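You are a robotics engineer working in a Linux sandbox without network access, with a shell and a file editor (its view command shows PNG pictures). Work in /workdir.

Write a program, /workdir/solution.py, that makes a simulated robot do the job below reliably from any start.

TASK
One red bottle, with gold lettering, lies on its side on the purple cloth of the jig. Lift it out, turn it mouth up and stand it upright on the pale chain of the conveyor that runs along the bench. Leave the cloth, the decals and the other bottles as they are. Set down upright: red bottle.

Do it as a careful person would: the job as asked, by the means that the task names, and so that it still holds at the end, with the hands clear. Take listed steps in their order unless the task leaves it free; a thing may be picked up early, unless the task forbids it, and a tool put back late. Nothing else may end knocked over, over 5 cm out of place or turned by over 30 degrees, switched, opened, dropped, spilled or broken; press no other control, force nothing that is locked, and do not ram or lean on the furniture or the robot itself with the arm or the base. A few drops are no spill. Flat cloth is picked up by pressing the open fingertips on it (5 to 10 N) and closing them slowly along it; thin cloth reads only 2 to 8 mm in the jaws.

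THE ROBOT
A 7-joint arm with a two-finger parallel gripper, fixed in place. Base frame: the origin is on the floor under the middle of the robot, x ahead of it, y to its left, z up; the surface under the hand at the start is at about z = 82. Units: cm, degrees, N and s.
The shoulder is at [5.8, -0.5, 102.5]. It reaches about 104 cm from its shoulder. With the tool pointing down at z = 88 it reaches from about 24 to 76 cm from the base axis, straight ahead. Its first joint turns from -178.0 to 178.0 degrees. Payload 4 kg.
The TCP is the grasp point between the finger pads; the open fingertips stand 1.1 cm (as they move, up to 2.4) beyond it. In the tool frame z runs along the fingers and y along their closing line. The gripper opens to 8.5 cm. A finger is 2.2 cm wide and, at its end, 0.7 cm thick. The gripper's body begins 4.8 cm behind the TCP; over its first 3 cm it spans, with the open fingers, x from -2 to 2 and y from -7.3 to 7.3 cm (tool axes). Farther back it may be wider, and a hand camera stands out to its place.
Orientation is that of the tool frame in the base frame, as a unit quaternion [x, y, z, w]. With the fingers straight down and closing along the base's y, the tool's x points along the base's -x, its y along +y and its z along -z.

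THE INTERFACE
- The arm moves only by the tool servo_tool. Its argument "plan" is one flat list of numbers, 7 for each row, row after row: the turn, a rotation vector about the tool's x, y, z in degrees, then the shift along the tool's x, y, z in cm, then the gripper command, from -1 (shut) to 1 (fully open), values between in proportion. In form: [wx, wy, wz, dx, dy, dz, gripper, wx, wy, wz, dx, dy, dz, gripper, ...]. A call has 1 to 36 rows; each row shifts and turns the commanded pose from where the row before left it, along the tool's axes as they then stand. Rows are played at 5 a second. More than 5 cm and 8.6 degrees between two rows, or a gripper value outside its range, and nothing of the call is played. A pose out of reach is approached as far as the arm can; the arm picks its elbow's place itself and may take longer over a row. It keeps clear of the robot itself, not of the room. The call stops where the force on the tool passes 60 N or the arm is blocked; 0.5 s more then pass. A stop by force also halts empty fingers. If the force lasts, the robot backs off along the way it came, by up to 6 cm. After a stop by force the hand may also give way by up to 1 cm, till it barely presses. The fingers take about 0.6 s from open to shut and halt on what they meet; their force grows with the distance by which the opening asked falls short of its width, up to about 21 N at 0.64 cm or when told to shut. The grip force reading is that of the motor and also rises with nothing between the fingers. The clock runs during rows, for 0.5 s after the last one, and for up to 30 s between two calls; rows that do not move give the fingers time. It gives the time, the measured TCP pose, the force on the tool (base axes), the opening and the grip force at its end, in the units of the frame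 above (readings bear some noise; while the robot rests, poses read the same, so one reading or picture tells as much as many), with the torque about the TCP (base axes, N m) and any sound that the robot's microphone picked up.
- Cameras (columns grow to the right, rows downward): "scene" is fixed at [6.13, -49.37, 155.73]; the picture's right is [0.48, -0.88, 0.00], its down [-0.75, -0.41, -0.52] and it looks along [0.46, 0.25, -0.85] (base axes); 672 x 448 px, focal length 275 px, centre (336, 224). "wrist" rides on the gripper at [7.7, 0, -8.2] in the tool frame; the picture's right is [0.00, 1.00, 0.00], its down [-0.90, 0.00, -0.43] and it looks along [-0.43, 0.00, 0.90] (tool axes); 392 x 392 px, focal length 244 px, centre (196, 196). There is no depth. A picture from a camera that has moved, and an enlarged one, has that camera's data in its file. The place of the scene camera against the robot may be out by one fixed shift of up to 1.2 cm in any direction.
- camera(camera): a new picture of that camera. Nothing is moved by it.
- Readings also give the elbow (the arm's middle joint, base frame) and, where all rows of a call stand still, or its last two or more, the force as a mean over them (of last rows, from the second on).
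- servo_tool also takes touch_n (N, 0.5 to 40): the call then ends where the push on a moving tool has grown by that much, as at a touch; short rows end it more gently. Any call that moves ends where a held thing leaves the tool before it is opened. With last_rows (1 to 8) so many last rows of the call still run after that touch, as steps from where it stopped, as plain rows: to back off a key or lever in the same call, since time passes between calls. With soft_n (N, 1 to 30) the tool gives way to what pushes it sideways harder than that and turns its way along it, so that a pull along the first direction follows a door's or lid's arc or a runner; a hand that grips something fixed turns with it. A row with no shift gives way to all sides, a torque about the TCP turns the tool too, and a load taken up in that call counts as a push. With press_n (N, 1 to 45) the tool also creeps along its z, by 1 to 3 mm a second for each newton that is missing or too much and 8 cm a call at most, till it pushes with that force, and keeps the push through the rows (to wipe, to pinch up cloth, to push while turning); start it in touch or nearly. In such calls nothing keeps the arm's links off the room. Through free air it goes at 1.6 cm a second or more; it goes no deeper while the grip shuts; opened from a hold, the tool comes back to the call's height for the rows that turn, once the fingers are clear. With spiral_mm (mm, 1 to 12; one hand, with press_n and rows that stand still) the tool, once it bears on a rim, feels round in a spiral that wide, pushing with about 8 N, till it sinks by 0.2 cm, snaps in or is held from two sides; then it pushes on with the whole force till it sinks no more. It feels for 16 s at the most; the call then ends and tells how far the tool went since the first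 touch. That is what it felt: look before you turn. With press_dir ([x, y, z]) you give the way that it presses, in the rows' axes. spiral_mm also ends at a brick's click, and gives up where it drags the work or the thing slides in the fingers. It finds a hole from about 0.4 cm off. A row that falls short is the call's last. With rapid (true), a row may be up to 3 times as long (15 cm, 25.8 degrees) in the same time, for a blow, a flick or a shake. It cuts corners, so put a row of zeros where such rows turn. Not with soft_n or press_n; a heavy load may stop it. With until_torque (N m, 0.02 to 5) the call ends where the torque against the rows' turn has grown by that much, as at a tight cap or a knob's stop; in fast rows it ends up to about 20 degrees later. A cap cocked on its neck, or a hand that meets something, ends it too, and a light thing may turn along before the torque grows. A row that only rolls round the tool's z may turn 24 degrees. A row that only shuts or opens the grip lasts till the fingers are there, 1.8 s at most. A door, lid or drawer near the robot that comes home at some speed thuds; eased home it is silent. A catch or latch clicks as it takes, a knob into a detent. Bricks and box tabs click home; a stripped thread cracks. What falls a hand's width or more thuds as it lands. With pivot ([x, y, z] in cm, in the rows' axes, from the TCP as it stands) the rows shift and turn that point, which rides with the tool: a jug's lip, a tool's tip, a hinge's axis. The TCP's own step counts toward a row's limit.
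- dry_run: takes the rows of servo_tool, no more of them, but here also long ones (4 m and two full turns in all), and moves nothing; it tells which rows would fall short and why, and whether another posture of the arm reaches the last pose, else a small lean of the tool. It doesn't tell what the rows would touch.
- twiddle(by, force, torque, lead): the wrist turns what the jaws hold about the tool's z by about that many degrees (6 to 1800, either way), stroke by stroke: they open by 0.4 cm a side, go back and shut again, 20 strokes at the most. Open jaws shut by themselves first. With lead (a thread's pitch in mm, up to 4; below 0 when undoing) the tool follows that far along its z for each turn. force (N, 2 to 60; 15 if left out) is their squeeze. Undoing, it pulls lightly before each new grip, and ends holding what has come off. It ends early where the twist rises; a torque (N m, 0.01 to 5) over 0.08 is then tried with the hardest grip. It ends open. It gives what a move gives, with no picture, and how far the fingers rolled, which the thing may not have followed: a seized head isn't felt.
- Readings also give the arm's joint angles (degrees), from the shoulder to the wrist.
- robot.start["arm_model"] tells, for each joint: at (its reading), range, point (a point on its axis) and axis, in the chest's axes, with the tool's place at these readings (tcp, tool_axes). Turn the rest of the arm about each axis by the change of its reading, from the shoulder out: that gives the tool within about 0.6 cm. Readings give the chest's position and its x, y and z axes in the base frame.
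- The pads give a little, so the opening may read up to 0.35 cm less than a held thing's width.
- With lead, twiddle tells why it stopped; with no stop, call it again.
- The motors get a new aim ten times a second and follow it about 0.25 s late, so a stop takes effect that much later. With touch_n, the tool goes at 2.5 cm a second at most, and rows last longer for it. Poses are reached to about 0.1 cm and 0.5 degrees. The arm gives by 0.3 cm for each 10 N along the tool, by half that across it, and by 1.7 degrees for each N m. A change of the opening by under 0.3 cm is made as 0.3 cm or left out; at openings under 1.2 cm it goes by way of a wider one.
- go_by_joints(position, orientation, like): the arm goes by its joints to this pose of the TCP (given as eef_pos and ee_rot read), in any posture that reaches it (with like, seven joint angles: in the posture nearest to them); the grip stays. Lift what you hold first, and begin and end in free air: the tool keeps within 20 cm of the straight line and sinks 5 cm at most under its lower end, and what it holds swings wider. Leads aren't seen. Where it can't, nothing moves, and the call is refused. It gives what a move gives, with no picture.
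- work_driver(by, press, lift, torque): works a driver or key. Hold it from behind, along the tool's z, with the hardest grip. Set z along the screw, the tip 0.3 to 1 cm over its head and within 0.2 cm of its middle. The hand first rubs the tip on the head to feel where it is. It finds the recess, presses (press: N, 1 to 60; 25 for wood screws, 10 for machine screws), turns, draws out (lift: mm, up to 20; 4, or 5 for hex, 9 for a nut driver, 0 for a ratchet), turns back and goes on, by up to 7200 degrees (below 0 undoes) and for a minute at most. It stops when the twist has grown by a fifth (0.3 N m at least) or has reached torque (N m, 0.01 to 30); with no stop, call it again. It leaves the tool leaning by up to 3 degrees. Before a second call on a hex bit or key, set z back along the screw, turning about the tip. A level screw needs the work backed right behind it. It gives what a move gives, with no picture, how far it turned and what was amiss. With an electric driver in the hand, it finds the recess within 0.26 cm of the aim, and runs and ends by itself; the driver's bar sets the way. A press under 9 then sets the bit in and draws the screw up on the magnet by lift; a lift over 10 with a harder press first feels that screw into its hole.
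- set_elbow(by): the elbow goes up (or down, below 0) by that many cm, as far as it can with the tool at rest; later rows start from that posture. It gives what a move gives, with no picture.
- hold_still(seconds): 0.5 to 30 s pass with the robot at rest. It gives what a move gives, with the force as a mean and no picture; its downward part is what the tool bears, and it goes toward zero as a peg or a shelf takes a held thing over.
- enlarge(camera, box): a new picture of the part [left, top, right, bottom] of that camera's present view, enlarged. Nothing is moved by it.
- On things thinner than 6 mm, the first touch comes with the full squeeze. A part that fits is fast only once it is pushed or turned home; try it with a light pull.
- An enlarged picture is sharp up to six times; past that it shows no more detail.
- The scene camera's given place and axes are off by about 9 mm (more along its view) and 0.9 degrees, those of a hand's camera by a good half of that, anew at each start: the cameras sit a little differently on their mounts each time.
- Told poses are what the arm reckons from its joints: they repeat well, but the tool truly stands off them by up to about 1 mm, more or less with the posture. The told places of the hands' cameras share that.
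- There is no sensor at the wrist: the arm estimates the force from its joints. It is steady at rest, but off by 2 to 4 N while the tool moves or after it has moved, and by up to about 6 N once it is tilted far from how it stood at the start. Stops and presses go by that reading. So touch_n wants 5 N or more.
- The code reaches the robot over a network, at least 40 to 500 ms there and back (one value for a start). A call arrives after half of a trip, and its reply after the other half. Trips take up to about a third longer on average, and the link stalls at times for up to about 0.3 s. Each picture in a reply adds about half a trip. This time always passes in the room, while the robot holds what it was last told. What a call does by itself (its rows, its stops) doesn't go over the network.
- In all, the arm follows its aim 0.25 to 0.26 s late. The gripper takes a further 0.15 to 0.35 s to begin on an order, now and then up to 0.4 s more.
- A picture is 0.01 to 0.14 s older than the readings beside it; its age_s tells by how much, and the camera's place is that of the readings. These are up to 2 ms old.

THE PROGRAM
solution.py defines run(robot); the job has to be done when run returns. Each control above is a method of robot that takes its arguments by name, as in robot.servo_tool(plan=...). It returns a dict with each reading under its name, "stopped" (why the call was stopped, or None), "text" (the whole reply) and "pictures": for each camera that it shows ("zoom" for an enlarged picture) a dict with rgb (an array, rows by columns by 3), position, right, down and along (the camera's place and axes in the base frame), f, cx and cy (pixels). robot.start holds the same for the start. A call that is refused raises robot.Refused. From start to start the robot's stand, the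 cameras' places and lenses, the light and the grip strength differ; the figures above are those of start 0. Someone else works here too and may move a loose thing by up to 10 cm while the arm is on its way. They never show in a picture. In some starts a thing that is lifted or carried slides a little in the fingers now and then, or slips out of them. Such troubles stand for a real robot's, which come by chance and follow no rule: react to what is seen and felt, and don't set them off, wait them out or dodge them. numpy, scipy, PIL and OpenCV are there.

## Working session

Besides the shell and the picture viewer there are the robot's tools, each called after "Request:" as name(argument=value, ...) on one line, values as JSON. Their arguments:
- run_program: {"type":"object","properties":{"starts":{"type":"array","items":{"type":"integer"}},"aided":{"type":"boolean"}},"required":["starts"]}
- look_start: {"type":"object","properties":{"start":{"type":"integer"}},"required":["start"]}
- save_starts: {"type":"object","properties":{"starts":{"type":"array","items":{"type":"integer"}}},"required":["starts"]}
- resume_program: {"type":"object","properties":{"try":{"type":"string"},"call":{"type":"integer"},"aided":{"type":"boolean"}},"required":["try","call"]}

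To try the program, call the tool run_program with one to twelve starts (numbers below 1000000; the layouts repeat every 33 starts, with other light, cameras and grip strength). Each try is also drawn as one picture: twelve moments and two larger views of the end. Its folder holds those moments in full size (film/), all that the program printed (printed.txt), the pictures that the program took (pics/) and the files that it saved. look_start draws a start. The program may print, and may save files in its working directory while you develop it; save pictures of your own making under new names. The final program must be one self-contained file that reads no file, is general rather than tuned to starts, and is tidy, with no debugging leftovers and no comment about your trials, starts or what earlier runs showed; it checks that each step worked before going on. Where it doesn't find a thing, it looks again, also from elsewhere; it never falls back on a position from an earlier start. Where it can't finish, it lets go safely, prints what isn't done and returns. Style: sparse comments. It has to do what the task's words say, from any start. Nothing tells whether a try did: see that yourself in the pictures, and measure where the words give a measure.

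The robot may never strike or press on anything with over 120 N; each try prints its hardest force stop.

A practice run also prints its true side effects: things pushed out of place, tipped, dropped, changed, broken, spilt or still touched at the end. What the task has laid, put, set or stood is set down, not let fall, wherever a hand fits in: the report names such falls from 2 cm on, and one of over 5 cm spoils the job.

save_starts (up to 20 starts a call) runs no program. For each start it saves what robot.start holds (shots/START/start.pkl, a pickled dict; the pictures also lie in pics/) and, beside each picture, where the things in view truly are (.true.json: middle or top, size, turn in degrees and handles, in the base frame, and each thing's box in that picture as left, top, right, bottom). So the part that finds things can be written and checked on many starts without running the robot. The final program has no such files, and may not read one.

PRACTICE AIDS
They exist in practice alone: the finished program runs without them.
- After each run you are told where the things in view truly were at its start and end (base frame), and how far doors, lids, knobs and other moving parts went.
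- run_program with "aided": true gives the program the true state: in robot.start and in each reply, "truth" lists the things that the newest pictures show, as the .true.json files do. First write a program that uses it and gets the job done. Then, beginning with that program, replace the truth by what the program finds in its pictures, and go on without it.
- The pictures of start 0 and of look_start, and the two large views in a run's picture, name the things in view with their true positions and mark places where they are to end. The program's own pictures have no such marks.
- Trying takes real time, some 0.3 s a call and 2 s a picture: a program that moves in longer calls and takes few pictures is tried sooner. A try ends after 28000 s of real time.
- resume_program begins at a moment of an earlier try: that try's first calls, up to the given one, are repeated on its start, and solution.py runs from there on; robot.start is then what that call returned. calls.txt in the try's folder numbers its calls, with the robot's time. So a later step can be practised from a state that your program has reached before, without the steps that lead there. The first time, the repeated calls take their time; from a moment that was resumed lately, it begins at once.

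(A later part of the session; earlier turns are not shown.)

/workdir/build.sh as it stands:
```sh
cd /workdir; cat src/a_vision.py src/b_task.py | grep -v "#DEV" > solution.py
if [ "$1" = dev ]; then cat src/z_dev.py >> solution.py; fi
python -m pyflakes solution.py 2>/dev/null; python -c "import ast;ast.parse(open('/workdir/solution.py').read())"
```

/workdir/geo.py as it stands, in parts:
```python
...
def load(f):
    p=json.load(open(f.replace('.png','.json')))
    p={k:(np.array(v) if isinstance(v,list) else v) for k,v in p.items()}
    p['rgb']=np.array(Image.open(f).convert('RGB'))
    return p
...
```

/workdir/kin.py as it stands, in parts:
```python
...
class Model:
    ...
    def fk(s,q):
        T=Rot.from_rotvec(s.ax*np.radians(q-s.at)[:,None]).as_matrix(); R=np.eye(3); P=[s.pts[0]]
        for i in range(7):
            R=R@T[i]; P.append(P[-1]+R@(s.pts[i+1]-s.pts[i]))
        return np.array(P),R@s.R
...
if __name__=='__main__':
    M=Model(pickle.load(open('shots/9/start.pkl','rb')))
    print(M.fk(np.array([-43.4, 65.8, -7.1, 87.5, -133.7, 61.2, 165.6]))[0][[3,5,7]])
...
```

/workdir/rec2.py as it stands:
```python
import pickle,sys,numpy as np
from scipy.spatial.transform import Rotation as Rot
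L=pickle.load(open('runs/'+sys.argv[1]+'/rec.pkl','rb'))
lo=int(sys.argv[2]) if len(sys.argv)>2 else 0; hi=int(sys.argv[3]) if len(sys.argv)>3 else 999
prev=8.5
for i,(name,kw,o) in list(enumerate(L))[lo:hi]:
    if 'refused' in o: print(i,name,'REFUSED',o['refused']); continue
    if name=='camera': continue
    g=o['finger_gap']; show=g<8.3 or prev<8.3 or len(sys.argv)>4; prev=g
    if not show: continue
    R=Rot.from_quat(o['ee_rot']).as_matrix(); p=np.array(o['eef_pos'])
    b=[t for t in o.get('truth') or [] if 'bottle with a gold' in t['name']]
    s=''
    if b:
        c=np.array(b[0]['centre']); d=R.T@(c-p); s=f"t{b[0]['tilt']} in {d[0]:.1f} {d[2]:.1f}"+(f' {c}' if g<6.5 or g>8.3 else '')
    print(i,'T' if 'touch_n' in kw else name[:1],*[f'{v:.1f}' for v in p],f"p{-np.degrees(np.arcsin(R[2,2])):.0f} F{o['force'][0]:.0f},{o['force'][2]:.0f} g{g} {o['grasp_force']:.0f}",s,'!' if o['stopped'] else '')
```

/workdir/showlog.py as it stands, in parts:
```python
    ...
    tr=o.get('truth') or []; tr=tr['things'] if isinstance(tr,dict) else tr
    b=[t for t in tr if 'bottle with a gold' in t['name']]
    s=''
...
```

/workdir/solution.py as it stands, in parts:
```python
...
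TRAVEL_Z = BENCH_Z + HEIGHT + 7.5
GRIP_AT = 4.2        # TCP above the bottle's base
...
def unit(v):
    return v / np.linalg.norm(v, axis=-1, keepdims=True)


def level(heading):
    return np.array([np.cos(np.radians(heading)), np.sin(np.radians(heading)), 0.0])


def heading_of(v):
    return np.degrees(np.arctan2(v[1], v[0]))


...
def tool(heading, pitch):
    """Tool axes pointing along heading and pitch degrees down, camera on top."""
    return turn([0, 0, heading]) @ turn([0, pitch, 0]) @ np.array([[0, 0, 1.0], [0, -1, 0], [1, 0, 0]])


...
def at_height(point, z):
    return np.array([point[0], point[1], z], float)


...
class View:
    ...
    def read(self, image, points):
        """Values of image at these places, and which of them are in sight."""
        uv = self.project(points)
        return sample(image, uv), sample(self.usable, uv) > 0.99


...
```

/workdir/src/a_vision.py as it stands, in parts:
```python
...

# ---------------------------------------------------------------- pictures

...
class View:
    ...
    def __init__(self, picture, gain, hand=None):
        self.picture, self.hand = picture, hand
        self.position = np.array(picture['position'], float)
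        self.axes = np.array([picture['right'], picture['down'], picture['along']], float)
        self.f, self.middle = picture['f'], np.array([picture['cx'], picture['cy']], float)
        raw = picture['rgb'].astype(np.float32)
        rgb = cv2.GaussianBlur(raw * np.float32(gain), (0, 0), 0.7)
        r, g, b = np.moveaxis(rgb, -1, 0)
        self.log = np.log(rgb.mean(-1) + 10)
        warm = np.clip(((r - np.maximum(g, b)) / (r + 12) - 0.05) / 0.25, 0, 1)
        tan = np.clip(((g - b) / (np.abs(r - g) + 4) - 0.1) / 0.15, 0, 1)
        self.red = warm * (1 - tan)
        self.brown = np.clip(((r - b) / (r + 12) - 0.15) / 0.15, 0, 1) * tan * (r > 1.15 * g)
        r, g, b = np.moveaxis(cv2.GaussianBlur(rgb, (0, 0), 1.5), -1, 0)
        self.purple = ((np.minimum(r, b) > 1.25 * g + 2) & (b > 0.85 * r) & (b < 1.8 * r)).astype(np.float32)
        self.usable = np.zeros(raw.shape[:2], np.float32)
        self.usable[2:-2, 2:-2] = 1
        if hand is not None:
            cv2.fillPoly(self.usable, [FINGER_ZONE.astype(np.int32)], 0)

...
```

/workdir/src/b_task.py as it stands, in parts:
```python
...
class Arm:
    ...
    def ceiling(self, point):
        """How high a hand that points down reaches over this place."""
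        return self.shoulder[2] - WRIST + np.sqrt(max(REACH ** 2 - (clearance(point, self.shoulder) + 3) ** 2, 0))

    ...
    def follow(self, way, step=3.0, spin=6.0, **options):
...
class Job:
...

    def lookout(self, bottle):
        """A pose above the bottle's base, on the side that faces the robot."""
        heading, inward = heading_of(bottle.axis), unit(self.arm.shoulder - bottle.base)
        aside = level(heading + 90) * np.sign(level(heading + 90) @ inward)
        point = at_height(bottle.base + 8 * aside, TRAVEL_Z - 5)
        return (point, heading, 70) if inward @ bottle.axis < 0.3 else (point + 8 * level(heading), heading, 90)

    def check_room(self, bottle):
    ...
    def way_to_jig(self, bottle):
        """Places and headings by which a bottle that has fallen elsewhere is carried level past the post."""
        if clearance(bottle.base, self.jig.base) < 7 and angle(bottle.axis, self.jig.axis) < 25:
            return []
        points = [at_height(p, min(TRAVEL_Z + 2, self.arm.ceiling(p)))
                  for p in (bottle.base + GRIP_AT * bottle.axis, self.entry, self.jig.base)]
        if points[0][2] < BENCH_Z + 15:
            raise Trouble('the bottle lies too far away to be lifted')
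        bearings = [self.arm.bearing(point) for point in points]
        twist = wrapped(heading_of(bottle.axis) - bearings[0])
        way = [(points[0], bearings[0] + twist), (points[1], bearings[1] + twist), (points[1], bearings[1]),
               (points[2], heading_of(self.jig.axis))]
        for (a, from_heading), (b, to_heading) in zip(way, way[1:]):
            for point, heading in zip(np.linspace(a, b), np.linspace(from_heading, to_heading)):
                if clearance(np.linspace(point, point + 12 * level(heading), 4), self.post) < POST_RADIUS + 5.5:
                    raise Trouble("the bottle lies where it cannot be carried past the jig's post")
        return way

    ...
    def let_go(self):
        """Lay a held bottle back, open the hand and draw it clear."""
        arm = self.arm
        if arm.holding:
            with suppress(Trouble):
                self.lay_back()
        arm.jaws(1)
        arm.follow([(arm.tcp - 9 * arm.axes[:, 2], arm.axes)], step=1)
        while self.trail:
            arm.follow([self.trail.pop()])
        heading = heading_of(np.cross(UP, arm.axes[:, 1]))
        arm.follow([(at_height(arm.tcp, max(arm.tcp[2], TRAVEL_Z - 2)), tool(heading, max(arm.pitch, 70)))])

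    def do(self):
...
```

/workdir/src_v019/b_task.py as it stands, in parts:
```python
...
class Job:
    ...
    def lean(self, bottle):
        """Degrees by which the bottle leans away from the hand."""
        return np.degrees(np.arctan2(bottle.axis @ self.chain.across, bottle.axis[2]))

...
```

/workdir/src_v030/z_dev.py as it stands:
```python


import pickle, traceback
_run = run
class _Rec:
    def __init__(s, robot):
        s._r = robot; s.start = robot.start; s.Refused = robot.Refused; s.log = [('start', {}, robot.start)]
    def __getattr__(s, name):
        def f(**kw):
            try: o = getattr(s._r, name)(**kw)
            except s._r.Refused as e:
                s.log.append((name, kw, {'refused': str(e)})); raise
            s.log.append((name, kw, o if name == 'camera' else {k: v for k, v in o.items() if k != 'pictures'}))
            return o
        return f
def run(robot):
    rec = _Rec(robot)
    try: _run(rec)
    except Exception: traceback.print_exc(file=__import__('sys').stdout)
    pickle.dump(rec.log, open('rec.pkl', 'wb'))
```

View /workdir/tmp/laser.png

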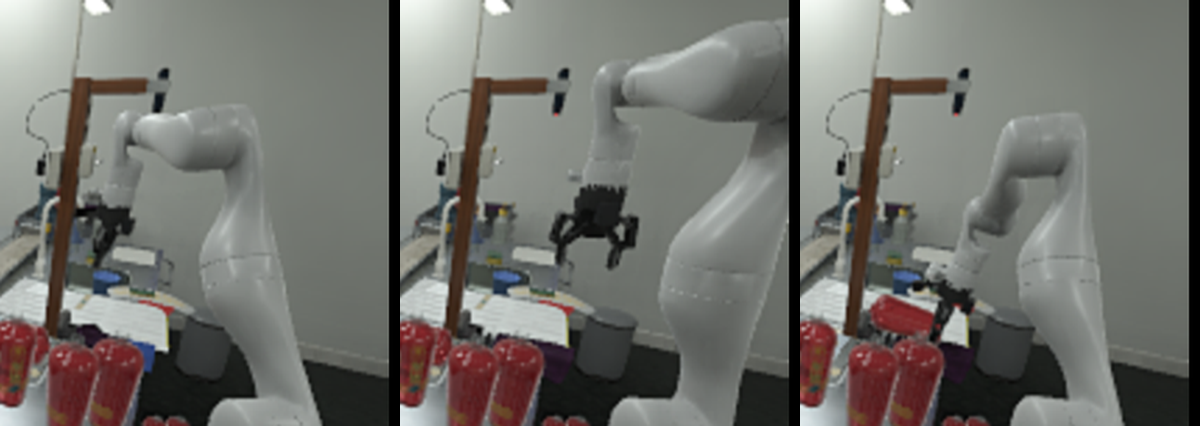

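```bash
cd /workdir && python - <<'EOF'
import pickle,glob,json,numpy as np,cv2
tiles=[]
for d in sorted(glob.glob('shots/*'),key=lambda s:int(s.split('/')[1])):
    s=pickle.load(open(d+'/start.pkl','rb')); p=s['pictures']['scene']
    T=[]
    for f in glob.glob(d+'/pics/*.true.json'):
        j=json.load(open(f)); T+=j if isinstance(j,list) else j['things']
    b=[t for t in T if 'bottle with a gold' in t['name']]
    if not b: continue
    off=np.array(b[0]['centre'])-[30.7,-50.7,88.5]
    q=np.array([24,-49,143])+off-p['position']; A=np.array([p['right'],p['down'],p['along']]); c=A@q
    if c[2]<25: continue
    u,v=p['cx']+p['f']*c[0]/c[2],p['cy']+p['f']*c[1]/c[2]; h,w=p['rgb'].shape[:2]
    if 25<u<w-25 and 15<v<h-25:
        x0,y0=int(u)-40,int(v)-40
        im=cv2.copyMakeBorder(p['rgb'],60,60,60,60,0)[y0+60:y0+140,x0+60:x0+140]
        im=cv2.resize(im,None,fx=3,fy=3,interpolation=cv2.INTER_CUBIC); cv2.putText(im,d.split('/')[1],(3,15),0,.6,(255,255,0),2)
        print(d,(np.array(p['position'])-off).round(0),x0,y0,round(c[2]))
        tiles.append(im)
tiles=tiles[:10]; tiles+= [tiles[0]*0]*(10-len(tiles))
cv2.imwrite('tmp/laser2.png',np.vstack([np.hstack(tiles[:5]),np.hstack(tiles[5:])])[...,::-1])
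EOF
```

```text
shots/9 [  5.  48. 141.] 250 48 87
shots/26 [ 10.  68. 156.] 214 16 99
shots/33 [ 21.  63. 157.] 217 174 108
```

View /workdir/tmp/laser2.png

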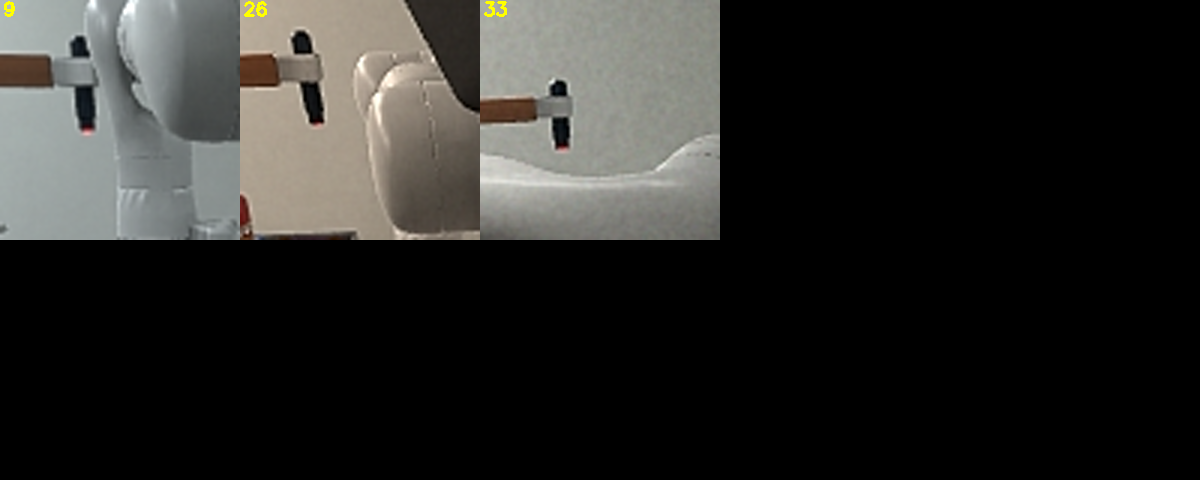

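```bash
cd /workdir && python - <<'EOF'
import pickle,glob,json,numpy as np
for d,(u,v) in {'9':(88/3+250,133/3+48),'26':(77/3+214,124/3+16),'33':(82/3+217,149/3+174)}.items():
    s=pickle.load(open(f'shots/{d}/start.pkl','rb')); p=s['pictures']['scene']; T=[]
    for f in glob.glob(f'shots/{d}/pics/*.true.json'):
        j=json.load(open(f)); T+=j if isinstance(j,list) else j['things']
    off=np.array([t for t in T if 'bottle with a gold' in t['name']][0]['centre'])-[30.7,-50.7,88.5]
    r=np.array([(u-p['cx'])/p['f'],(v-p['cy'])/p['f'],1])@np.array([p['right'],p['down'],p['along']]); o=np.array(p['position'])-off
    print(d,[(o+r*(y-o[1])/r[1]).round(1) for y in (-47,-50.7)])
EOF
cat > laser.py <<'EOF'
# least distance of the arm's centre line to the laser pen, over a recorded run (joint interpolation between calls)
import pickle,sys,numpy as np
from kin import Model
run,lay=sys.argv[1],sys.argv[2]
L=pickle.load(open(f'runs/{run}/rec.pkl','rb')); M=Model(L[0][2])
off={'A':(0,0,0),'B':(-5,-10,0),'C':(-5,-5,0)}[lay]
pen=np.linspace([25,-50.7,140.5],[25,-50.7,152],8)+off
q=np.array(L[0][2]['joint angles'])
for i,(n,kw,o) in enumerate(L):
    if 'joint angles' not in o or n=='camera': continue
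    q2=np.array(o['joint angles']); best=99
    for k in np.linspace(0,1,12):
        P=M.fk(q+k*((q2-q+180)%360-180))[0]; line=np.vstack([np.linspace(a,b,8) for a,b in zip(P,P[1:])])
        best=min(best,np.linalg.norm(line[:,None]-pen,axis=2).min())
    if best<float(sys.argv[3]): print(i,n,o['eef_pos'],'%.1f'%best)
    q=q2
EOF
for r in "025_start105 A" "032_start105 A" "034_start18 B" "025_start19 C"; do echo $r; python laser.py $r 13; done
```

```text
9 [array([ 27.2, -47. , 142. ]), array([ 28.1, -50.7, 142. ])]
26 [array([ 28.9, -47. , 143.1]), array([ 29.5, -50.7, 142.7])]
33 [array([ 28.9, -47. , 139.8]), array([ 29.1, -50.7, 139.2])]
025_start105 A
22 servo_tool [22.13, -50.35, 97.88] 11.4
24 servo_tool [21.62, -50.49, 94.97] 11.5
32 servo_tool [23.13, -50.56, 101.45] 8.9
33 servo_tool [23.16, -50.58, 108.28] 4.0
34 servo_tool [17.15, -33.11, 114.11] 4.0
44 servo_tool [22.17, -50.52, 98.1] 11.0
46 servo_tool [21.72, -50.64, 95.0] 11.2
54 servo_tool [23.22, -50.75, 101.61] 8.7
55 servo_tool [23.21, -50.69, 108.4] 3.7
56 servo_tool [17.29, -33.11, 114.27] 3.7
66 servo_tool [22.14, -50.39, 98.08] 11.0
68 servo_tool [21.76, -50.53, 95.09] 11.2
76 servo_tool [23.12, -50.49, 101.79] 8.7
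77 servo_tool [23.05, -50.56, 108.22] 4.1
78 servo_tool [17.26, -33.14, 114.44] 4.1
88 servo_tool [22.27, -50.38, 98.29] 10.9
90 servo_tool [21.61, -50.46, 94.96] 11.1
98 servo_tool [23.08, -50.63, 101.3] 9.2
99 servo_tool [23.11, -50.63, 108.36] 4.1
100 servo_tool [17.18, -33.22, 114.22] 4.1
110 servo_tool [21.38, -50.32, 98.2] 11.3
112 servo_tool [20.87, -50.49, 95.06] 11.3
120 servo_tool [22.29, -50.57, 101.78] 9.1
121 servo_tool [22.25, -50.6, 108.24] 5.0
122 servo_tool [16.8, -33.27, 114.29] 5.0
132 servo_tool [21.75, -50.45, 98.23] 11.1
134 servo_tool [21.24, -50.47, 94.99] 11.2
032_start105 A
34 servo_tool [20.41, -50.65, 112.35] 6.0
36 servo_tool [21.72, -50.49, 95.95] 7.2
56 servo_tool [22.05, -50.62, 108.41] 9.7
57 servo_tool [16.62, -33.72, 114.06] 9.7
034_start18 B
22 servo_tool [16.94, -60.59, 97.85] 11.7
24 servo_tool [17.13, -60.68, 95.55] 12.0
46 servo_tool [15.86, -60.62, 108.31] 9.1
47 servo_tool [11.45, -34.7, 114.25] 9.1
57 servo_tool [16.61, -60.74, 97.84] 12.0
59 servo_tool [16.69, -60.68, 95.72] 12.1
81 servo_tool [18.67, -60.73, 108.32] 5.9
82 servo_tool [12.98, -34.44, 114.31] 5.9
025_start19 C
```

```bash
cd /workdir && python - <<'EOF'
import pickle,glob,re
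for f in sorted(glob.glob('runs/*/rec.pkl')):
    try: L=pickle.load(open(f,'rb'))
    except Exception as e: print(f,'unreadable'); continue
    hits=[(i,[round(x) for x in o['eef_pos']],l) for i,e in enumerate(L) for o in [e[2]] if isinstance(o,dict) for l in o.get('text','').splitlines() if 'leant' in l]
    if hits: print(f,len(hits),hits[:3])
EOF
python - <<'EOF'
b=open('/workdir/src/b_task.py').read()
def rep(s,x,y):
    assert s.count(x)==1,x
    return s.replace(x,y)
b=rep(b,'''    def lookout(self, bottle):
        """A pose above the bottle's base, on the side that faces the robot."""
        heading, inward = heading_of(bottle.axis), unit(self.arm.shoulder - bottle.base)
        aside = level(heading + 90) * np.sign(level(heading + 90) @ inward)
        point = at_height(bottle.base + 8 * aside, TRAVEL_Z - 5)
        return (point, heading, 70) if inward @ bottle.axis < 0.3 else (point + 8 * level(heading), heading, 90)
''','''    def lean(self, point, heading):
        """Pitch of a raised hand: leaning back, where reach allows, keeps the wrist off the laser over the jig."""
        return 70 if unit(self.arm.shoulder - point) @ level(heading) < 0.3 else 90

    def lookout(self, bottle):
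        """A pose above the bottle's base, on the side that faces the robot."""
        heading = heading_of(bottle.axis)
        pitch, aside = self.lean(bottle.base, heading), level(heading + 90)
        point = bottle.base + 8 * aside * np.sign(aside @ (self.arm.shoulder - bottle.base))
        return at_height(point + (8 if pitch == 90 else 0) * level(heading), TRAVEL_Z - 5), heading, pitch
''')
b=rep(b,'''        arm.follow([(at_height(arm.tcp, max(arm.tcp[2], TRAVEL_Z - 2)), tool(heading, max(arm.pitch, 70)))])
''','''        arm.follow([(at_height(arm.tcp, max(arm.tcp[2], TRAVEL_Z - 5)), tool(heading, self.lean(arm.tcp, heading)))])
''')
b=rep(b,'''        points = [at_height(p, min(TRAVEL_Z + 2, self.arm.ceiling(p)))
                  for p in (bottle.base + GRIP_AT * bottle.axis, self.entry, self.jig.base)]
''','''        points = [at_height(p, min(TRAVEL_Z + up, self.arm.ceiling(p)))
                  for p, up in ((bottle.base + GRIP_AT * bottle.axis, 2), (self.entry, 2), (self.jig.base, -7))]
''')
open('/workdir/src/b_task.py','w').write(b)
EOF
sed -i 's/\[25,-50.7,140.5\],\[25,-50.7,152\]/[28.7,-50.7,141],[28.7,-50.7,152]/' laser.py; sh build.sh dev; awk 'length>120{print FILENAME": "FNR": "length}' solution.py
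```

```text
runs/033_start105/rec.pkl 1 [(0, [35, -50, 107], 'the forearm leant on something, up to 34 N')]
```

Request:
run_program(starts=[111,105], aided=true)

```text
start 111: the program ran to its end; ended at 122 s after 62 calls; force stops 0; side effects: none; picture: runs/037_start111/film.png
truly, at the start (base frame, cm): red bottle with a gold name middle [25.7, -60.7, 88.5], turned -91.0 degrees; conveyor chain middle [73.5, -26.5, 84.4], turned -90.0 degrees; banded red bottle middle [20.3, -29.9, 92.4], turned 88.0 degrees; banded red bottle middle [27.5, -23.3, 92.4], turned 82.0 degrees; red bottle with a crooked band middle [40.8, -26.9, 92.4], turned -150.0 degrees; square gold decal middle [39.1, -37.4, 82.9], its own corners [[38.1, -35.4, 83.3], [37.1, -38.4, 82.7], [40.2, -39.3, 82.6], [41.1, -36.3, 83.1]], 100% lying open; square gold decal middle [38.6, -39.3, 82.7], its own corners [[37.7, -37.2, 82.9], [36.4, -40.1, 82.6], [39.4, -41.4, 82.5], [40.7, -38.5, 82.8]], 100% lying open; banded red bottle middle [45.0, -15.5, 92.4], turned -80.0 degrees; square gold decal middle [42.3, -39.0, 82.7], its own corners [[40.6, -37.5, 82.9], [40.8, -40.7, 82.6], [44.0, -40.5, 82.6], [43.8, -37.3, 82.9]], 100% lying open; purple cloth middle [19.2, -61.3, 84.3], its own corners [[11.8, -53.6, 81.4], [10.2, -67.9, 82.2], [26.3, -69.9, 82.7], [28.3, -54.2, 83.4]], 85% lying open; clear film sheet middle [46.4, -37.7, 83.0], its own corners [[37.2, -31.0, 84.2], [37.2, -44.7, 82.5], [55.1, -43.6, 82.5], [56.2, -31.4, 84.1]], 100% lying open; clear film sheet middle [47.2, -40.8, 82.8], its own corners [[38.6, -33.9, 83.6], [37.1, -48.2, 82.5], [56.2, -47.8, 82.5], [56.8, -33.3, 83.7]], 100% lying open; square gold decal middle [49.0, -39.8,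 82.6], its own corners [[47.8, -37.8, 82.8], [47.1, -40.9, 82.6], [50.2, -41.7, 82.5], [51.0, -38.6, 82.7]], 100% lying open; gold name decal middle [43.0, -52.9, 82.5], its own corners [[37.9, -51.8, 82.4], [38.4, -55.3, 82.5], [48.1, -54.0, 82.5], [47.6, -50.4, 82.5]], 100% lying open; gold name decal middle [48.4, -45.9, 82.5], its own corners [[52.8, -48.6, 82.5], [53.5, -45.1, 82.5], [43.9, -43.1, 82.5], [43.2, -46.6, 82.5]], 100% lying open; steel decal tray middle [47.6, -47.9, 82.9], turned -90.0 degrees
truly, at the end (base frame, cm): red bottle with a gold name middle [72.8, -43.4, 95.8], turned -91.0 degrees; conveyor chain middle [73.5, -26.5, 84.4], turned -90.0 degrees; gold name decal middle [48.4, -45.9, 82.5], its own corners [[52.8, -48.6, 82.5], [53.5, -45.1, 82.5], [43.9, -43.1, 82.5], [43.2, -46.6, 82.5]], 100% lying open; clear film sheet middle [47.2, -40.8, 82.8], its own corners [[38.6, -33.9, 83.6], [37.1, -48.2, 82.5], [56.2, -47.8, 82.5], [56.8, -33.3, 83.7]], 100% lying open; red bottle with a crooked band middle [40.8, -26.9, 92.4], turned -150.0 degrees; steel decal tray middle [47.6, -47.9, 82.9], turned -90.0 degrees; tray liner middle [47.5, -50.4, 82.5], its own corners [[38.9, -41.0, 82.5], [38.8, -59.2, 82.5], [56.0, -60.3, 82.4], [56.4, -41.1, 82.4]], 100% lying open; tray liner middle [46.9, -50.6, 82.4], its own corners [[38.1, -41.0, 82.4], [38.1, -59.6, 82.4], [55.5, -60.6, 82.4], [55.9, -41.0, 82.4]], 100% lying open; tray liner middle [46.9, -50.8, 82.4], its own corners [[37.1, -41.0, 82.4], [37.1, -60.0, 82.4], [56.5, -61.0, 82.4], [56.9, -41.0, 82.4]], 100% lying open; gold name decal middle [51.6, -57.1, 82.5], its own corners [[46.4, -56.2, 82.5], [47.1, -59.8, 82.5], [56.7, -58.0, 82.7], [56.1, -54.5, 82.5]], 100% lying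 open; gold name decal middle [43.0, -52.9, 82.5], its own corners [[37.9, -51.8, 82.4], [38.4, -55.3, 82.5], [48.1, -54.0, 82.5], [47.6, -50.4, 82.5]], 100% lying open; banded red bottle middle [55.5, -17.0, 92.4], turned -110.0 degrees; banded red bottle middle [45.0, -15.5, 92.4], turned -80.0 degrees; banded red bottle middle [20.3, -29.9, 92.4], turned 88.0 degrees
truly, parts that move: emergency stop slides from 0 (shut) to 9 (open) mm: 0 at the start, 0 to 0 on the way, 0 at the end
Done: the red bottle stands upright on the chain.

start 105: the program ran to its end; ended at 147 s after 76 calls; force stops 0; side effects: none; picture: runs/037_start105/film.png
truly, at the start (base frame, cm): red bottle with a gold name middle [30.7, -50.7, 88.5], turned -91.0 degrees; conveyor chain middle [78.5, -16.5, 84.4], turned -90.0 degrees; red bottle with a crooked band middle [45.8, -16.9, 92.4], turned -150.0 degrees; square gold decal middle [43.5, -29.3, 82.7], its own corners [[42.7, -27.2, 82.9], [41.4, -30.1, 82.6], [44.4, -31.4, 82.5], [45.7, -28.5, 82.8]], 100% lying open; square gold decal middle [44.1, -27.4, 82.9], its own corners [[43.1, -25.4, 83.3], [42.1, -28.4, 82.7], [45.2, -29.3, 82.6], [46.1, -26.3, 83.1]], 100% lying open; square gold decal middle [47.3, -29.0, 82.7], its own corners [[45.6, -27.5, 82.9], [45.8, -30.7, 82.6], [49.0, -30.5, 82.6], [48.8, -27.3, 82.9]], 100% lying open; clear film sheet middle [51.4, -27.7, 83.0], its own corners [[42.2, -21.0, 84.2], [42.2, -34.7, 82.5], [60.0, -33.6, 82.5], [61.2, -21.4, 84.1]], 100% lying open; clear film sheet middle [52.2, -30.8, 82.8], its own corners [[43.6, -24.0, 83.6], [42.1, -38.3, 82.5], [61.2, -37.8, 82.5], [61.8, -23.3, 83.7]], 100% lying open; gold name decal middle [53.4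, -35.9, 82.5], its own corners [[57.8, -38.6, 82.5], [58.5, -35.1, 82.5], [48.9, -33.1, 82.5], [48.2, -36.6, 82.5]], 100% lying open; steel decal tray middle [52.6, -37.9, 82.9], turned -90.0 degrees; gold name decal middle [48.0, -42.9, 82.5], its own corners [[42.9, -41.8, 82.4], [43.4, -45.3, 82.5], [53.1, -44.0, 82.5], [52.6, -40.4, 82.5]], 100% lying open; square gold decal middle [54.0, -29.8, 82.6], its own corners [[52.8, -27.9, 82.8], [52.1, -31.0, 82.6], [55.2, -31.7, 82.5], [55.9, -28.6, 82.7]], 100% lying open; tray liner middle [51.9, -40.6, 82.4], its own corners [[43.0, -31.0, 82.4], [43.0, -49.6, 82.4], [60.5, -50.6, 82.4], [60.9, -31.0, 82.4]], 100% lying open; tray liner middle [51.9, -40.8, 82.4], its own corners [[42.0, -31.0, 82.4], [42.0, -50.0, 82.4], [61.5, -51.0, 82.4], [61.9, -31.0, 82.4]], 100% lying open; tray liner middle [52.5, -40.4, 82.5], its own corners [[43.9, -31.0, 82.5], [43.8, -49.2, 82.5], [61.0, -50.3, 82.4], [61.4, -31.1, 82.4]], 100% lying open; banded red bottle middle [25.3, -19.9, 92.4], turned 88.0 degrees
truly, at the end (base frame, cm): red bottle with a gold name middle [79.2, -33.5, 95.8], turned -78.0 degrees; conveyor chain middle [78.5, -16.5, 84.4], turned -90.0 degrees; laser plug middle [50.6, -47.1, 128.5], turned 90.0 degrees; clear film sheet middle [52.2, -30.8, 82.8], its own corners [[43.6, -24.0, 83.6], [42.1, -38.3, 82.5], [61.2, -37.8, 82.5], [61.8, -23.3, 83.7]], 100% lying open; steel decal tray middle [52.6, -37.9, 82.9], turned -90.0 degrees; clear film sheet middle [51.4, -27.7, 83.0], its own corners [[42.2, -21.0, 84.2], [42.2, -34.7, 82.5], [60.0, -33.6, 82.5], [61.2, -21.4, 84.1]], 100% lying open; red bottle with a crooked band middle [45.8, -16.9, 92.4], turned -150.0 degrees; tray liner middle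 [52.5, -40.4, 82.5], its own corners [[43.9, -31.0, 82.5], [43.8, -49.2, 82.5], [61.0, -50.3, 82.4], [61.4, -31.1, 82.4]], 100% lying open; tray liner middle [51.9, -40.8, 82.4], its own corners [[42.0, -31.0, 82.4], [42.0, -50.0, 82.4], [61.5, -51.0, 82.4], [61.9, -31.0, 82.4]], 100% lying open; banded red bottle middle [60.5, -7.0, 92.4], turned -110.0 degrees; laser cord middle [52.4, -44.9, 139.8]; banded red bottle middle [50.0, -5.5, 92.4], turned -80.0 degrees; banded red bottle middle [32.5, -13.3, 92.4], turned 82.0 degrees; banded red bottle middle [25.3, -19.9, 92.4], turned 88.0 degrees
truly, parts that move: emergency stop slides from 0 (shut) to 9 (open) mm: 0 at the start, 0 to 0 on the way, 0 at the end
Starting over: the bottle slipped out of the fingers.
Done: the red bottle stands upright on the chain.
```

```bash
cd /workdir; python laser.py 037_start105 A 14; echo; python laser.py 037_start111 B 14; echo; python rec2.py 037_start111 | cut -c1-110; python rec2.py 037_start105 | cut -c1-110; python - <<'EOF'
import pickle
for r in ('037_start105','037_start111'):
    print([l for e in pickle.load(open(f'runs/{r}/rec.pkl','rb')) for l in e[2].get('text','').splitlines() if 'leant' in l or 'blocked' in l])
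EOF
```

```text
22 servo_tool [22.18, -50.4, 97.62] 13.6
24 servo_tool [21.44, -50.52, 95.02] 13.6
32 servo_tool [22.99, -50.5, 101.77] 11.4
33 servo_tool [23.03, -50.5, 105.26] 11.4
44 servo_tool [22.3, -50.37, 98.1] 12.6
46 servo_tool [21.63, -50.58, 95.03] 12.6


29 s 19.4 -60.7 87.6 p89 F-0,2 g7.87 34 t89 in 6.4 -1.0 
30 s 18.6 -60.8 92.5 p89 F0,-7 g7.87 35 t98 in 6.4 -0.2 
32 s 16.9 -60.7 96.3 p-12 F1,-6 g7.87 34 t5 in 6.5 -0.3 
34 s 16.9 -60.7 109.3 p-12 F1,-7 g7.87 34 t5 in 6.5 -0.2 
36 s 21.0 -42.6 116.4 p-12 F2,-5 g7.87 35 t5 in 6.4 -0.3 
38 s 73.5 -42.9 116.2 p-12 F2,-6 g7.8 32 t9 in 6.9 -0.8 
40 s 73.5 -43.0 116.3 p-12 F-1,-5 g7.8 33 t10 in 6.8 -0.7 
41 s 75.1 -43.1 93.8 p-0 F1,-6 g7.8 32 t2 in 6.8 -0.8 
43 s 75.1 -43.1 91.3 p6 F0,-6 g7.8 32 t9 in 6.8 -0.8 
44 T 75.1 -43.1 89.3 p6 F2,-2 g7.8 32 t8 in 6.8 -0.8 !
46 s 74.8 -43.1 89.3 p6 F2,1 g7.8 32 t9 in 6.8 -0.7 
48 s 74.5 -43.1 89.3 p7 F2,4 g7.8 33 t9 in 6.7 -0.8 
50 s 74.2 -43.1 89.3 p7 F3,7 g7.8 32 t9 in 6.8 -0.8 
52 s 73.9 -43.2 89.3 p7 F4,10 g7.8 32 t9 in 6.8 -0.8 
54 s 73.5 -43.2 88.7 p8 F2,8 g7.75 31 t1 in 7.1 -1.6 
56 s 73.4 -43.3 88.7 p8 F2,-2 g7.75 31 t1 in 7.1 -1.6 
58 s 73.4 -43.3 88.7 p8 F0,-1 g8.52 0 t0 in 7.0 -1.6 [ 72.8 -43.4  95.8] 
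29 s 24.3 -50.6 87.5 p87 F-1,1 g7.84 45 t90 in 6.5 -0.6 
30 s 23.6 -50.6 94.4 p85 F-2,23 g2.07 15 t89 in 6.7 6.4 [ 30.7 -50.8  88.5] !
31 s 23.6 -50.7 94.7 p86 F1,0 g8.5 0 t90 in 6.8 6.7 [ 30.8 -50.8  88.5] 
51 s 24.6 -50.7 87.5 p86 F-2,2 g7.84 45 t90 in 6.3 -0.6 
52 s 23.8 -50.7 92.4 p87 F-1,-6 g7.84 44 t93 in 6.4 -0.2 
54 s 22.0 -50.5 95.9 p-12 F-0,-8 g7.84 44 t6 in 6.3 -0.3 
56 s 21.9 -50.5 109.3 p-12 F-0,-8 g7.84 44 t6 in 6.3 -0.3 
58 s 27.0 -33.1 116.3 p-12 F-1,-6 g7.84 45 t6 in 6.4 -0.3 
60 s 78.7 -33.4 116.5 p-12 F-1,-8 g7.84 45 t6 in 6.3 -0.3 
62 s 78.7 -33.4 116.5 p-12 F-0,-8 g7.84 45 t6 in 6.4 -0.3 
63 s 80.2 -33.5 94.1 p0 F-1,-6 g7.84 45 t6 in 6.3 -0.3 
65 s 80.2 -33.5 91.9 p5 F-1,-6 g7.84 44 t11 in 6.4 -0.3 
66 T 80.3 -33.5 89.8 p5 F1,-2 g7.84 45 t11 in 6.3 -0.4 !
68 s 79.9 -33.5 89.7 p5 F-2,-1 g7.84 44 t7 in 6.4 -0.7 
70 s 79.8 -33.4 89.6 p5 F-1,-5 g7.84 44 t3 in 6.4 -1.1 
72 s 79.9 -33.4 89.7 p5 F-1,-1 g8.5 0 t0 in 6.1 -1.2 [ 79.2 -33.5  95.8] 
[]
[]
```

```bash
cd /workdir && sh build.sh && awk 'length>120{print FILENAME": "FNR": "length}' solution.py; grep -nE "pickle|open\(|DEV|truth" solution.py; cp solution.py solution_v038.py; rm -rf src_v038; cp -r src src_v038; md5sum solution.py
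```

```text
bb0cd807816b6003f8beda28bf555885  solution.py
```

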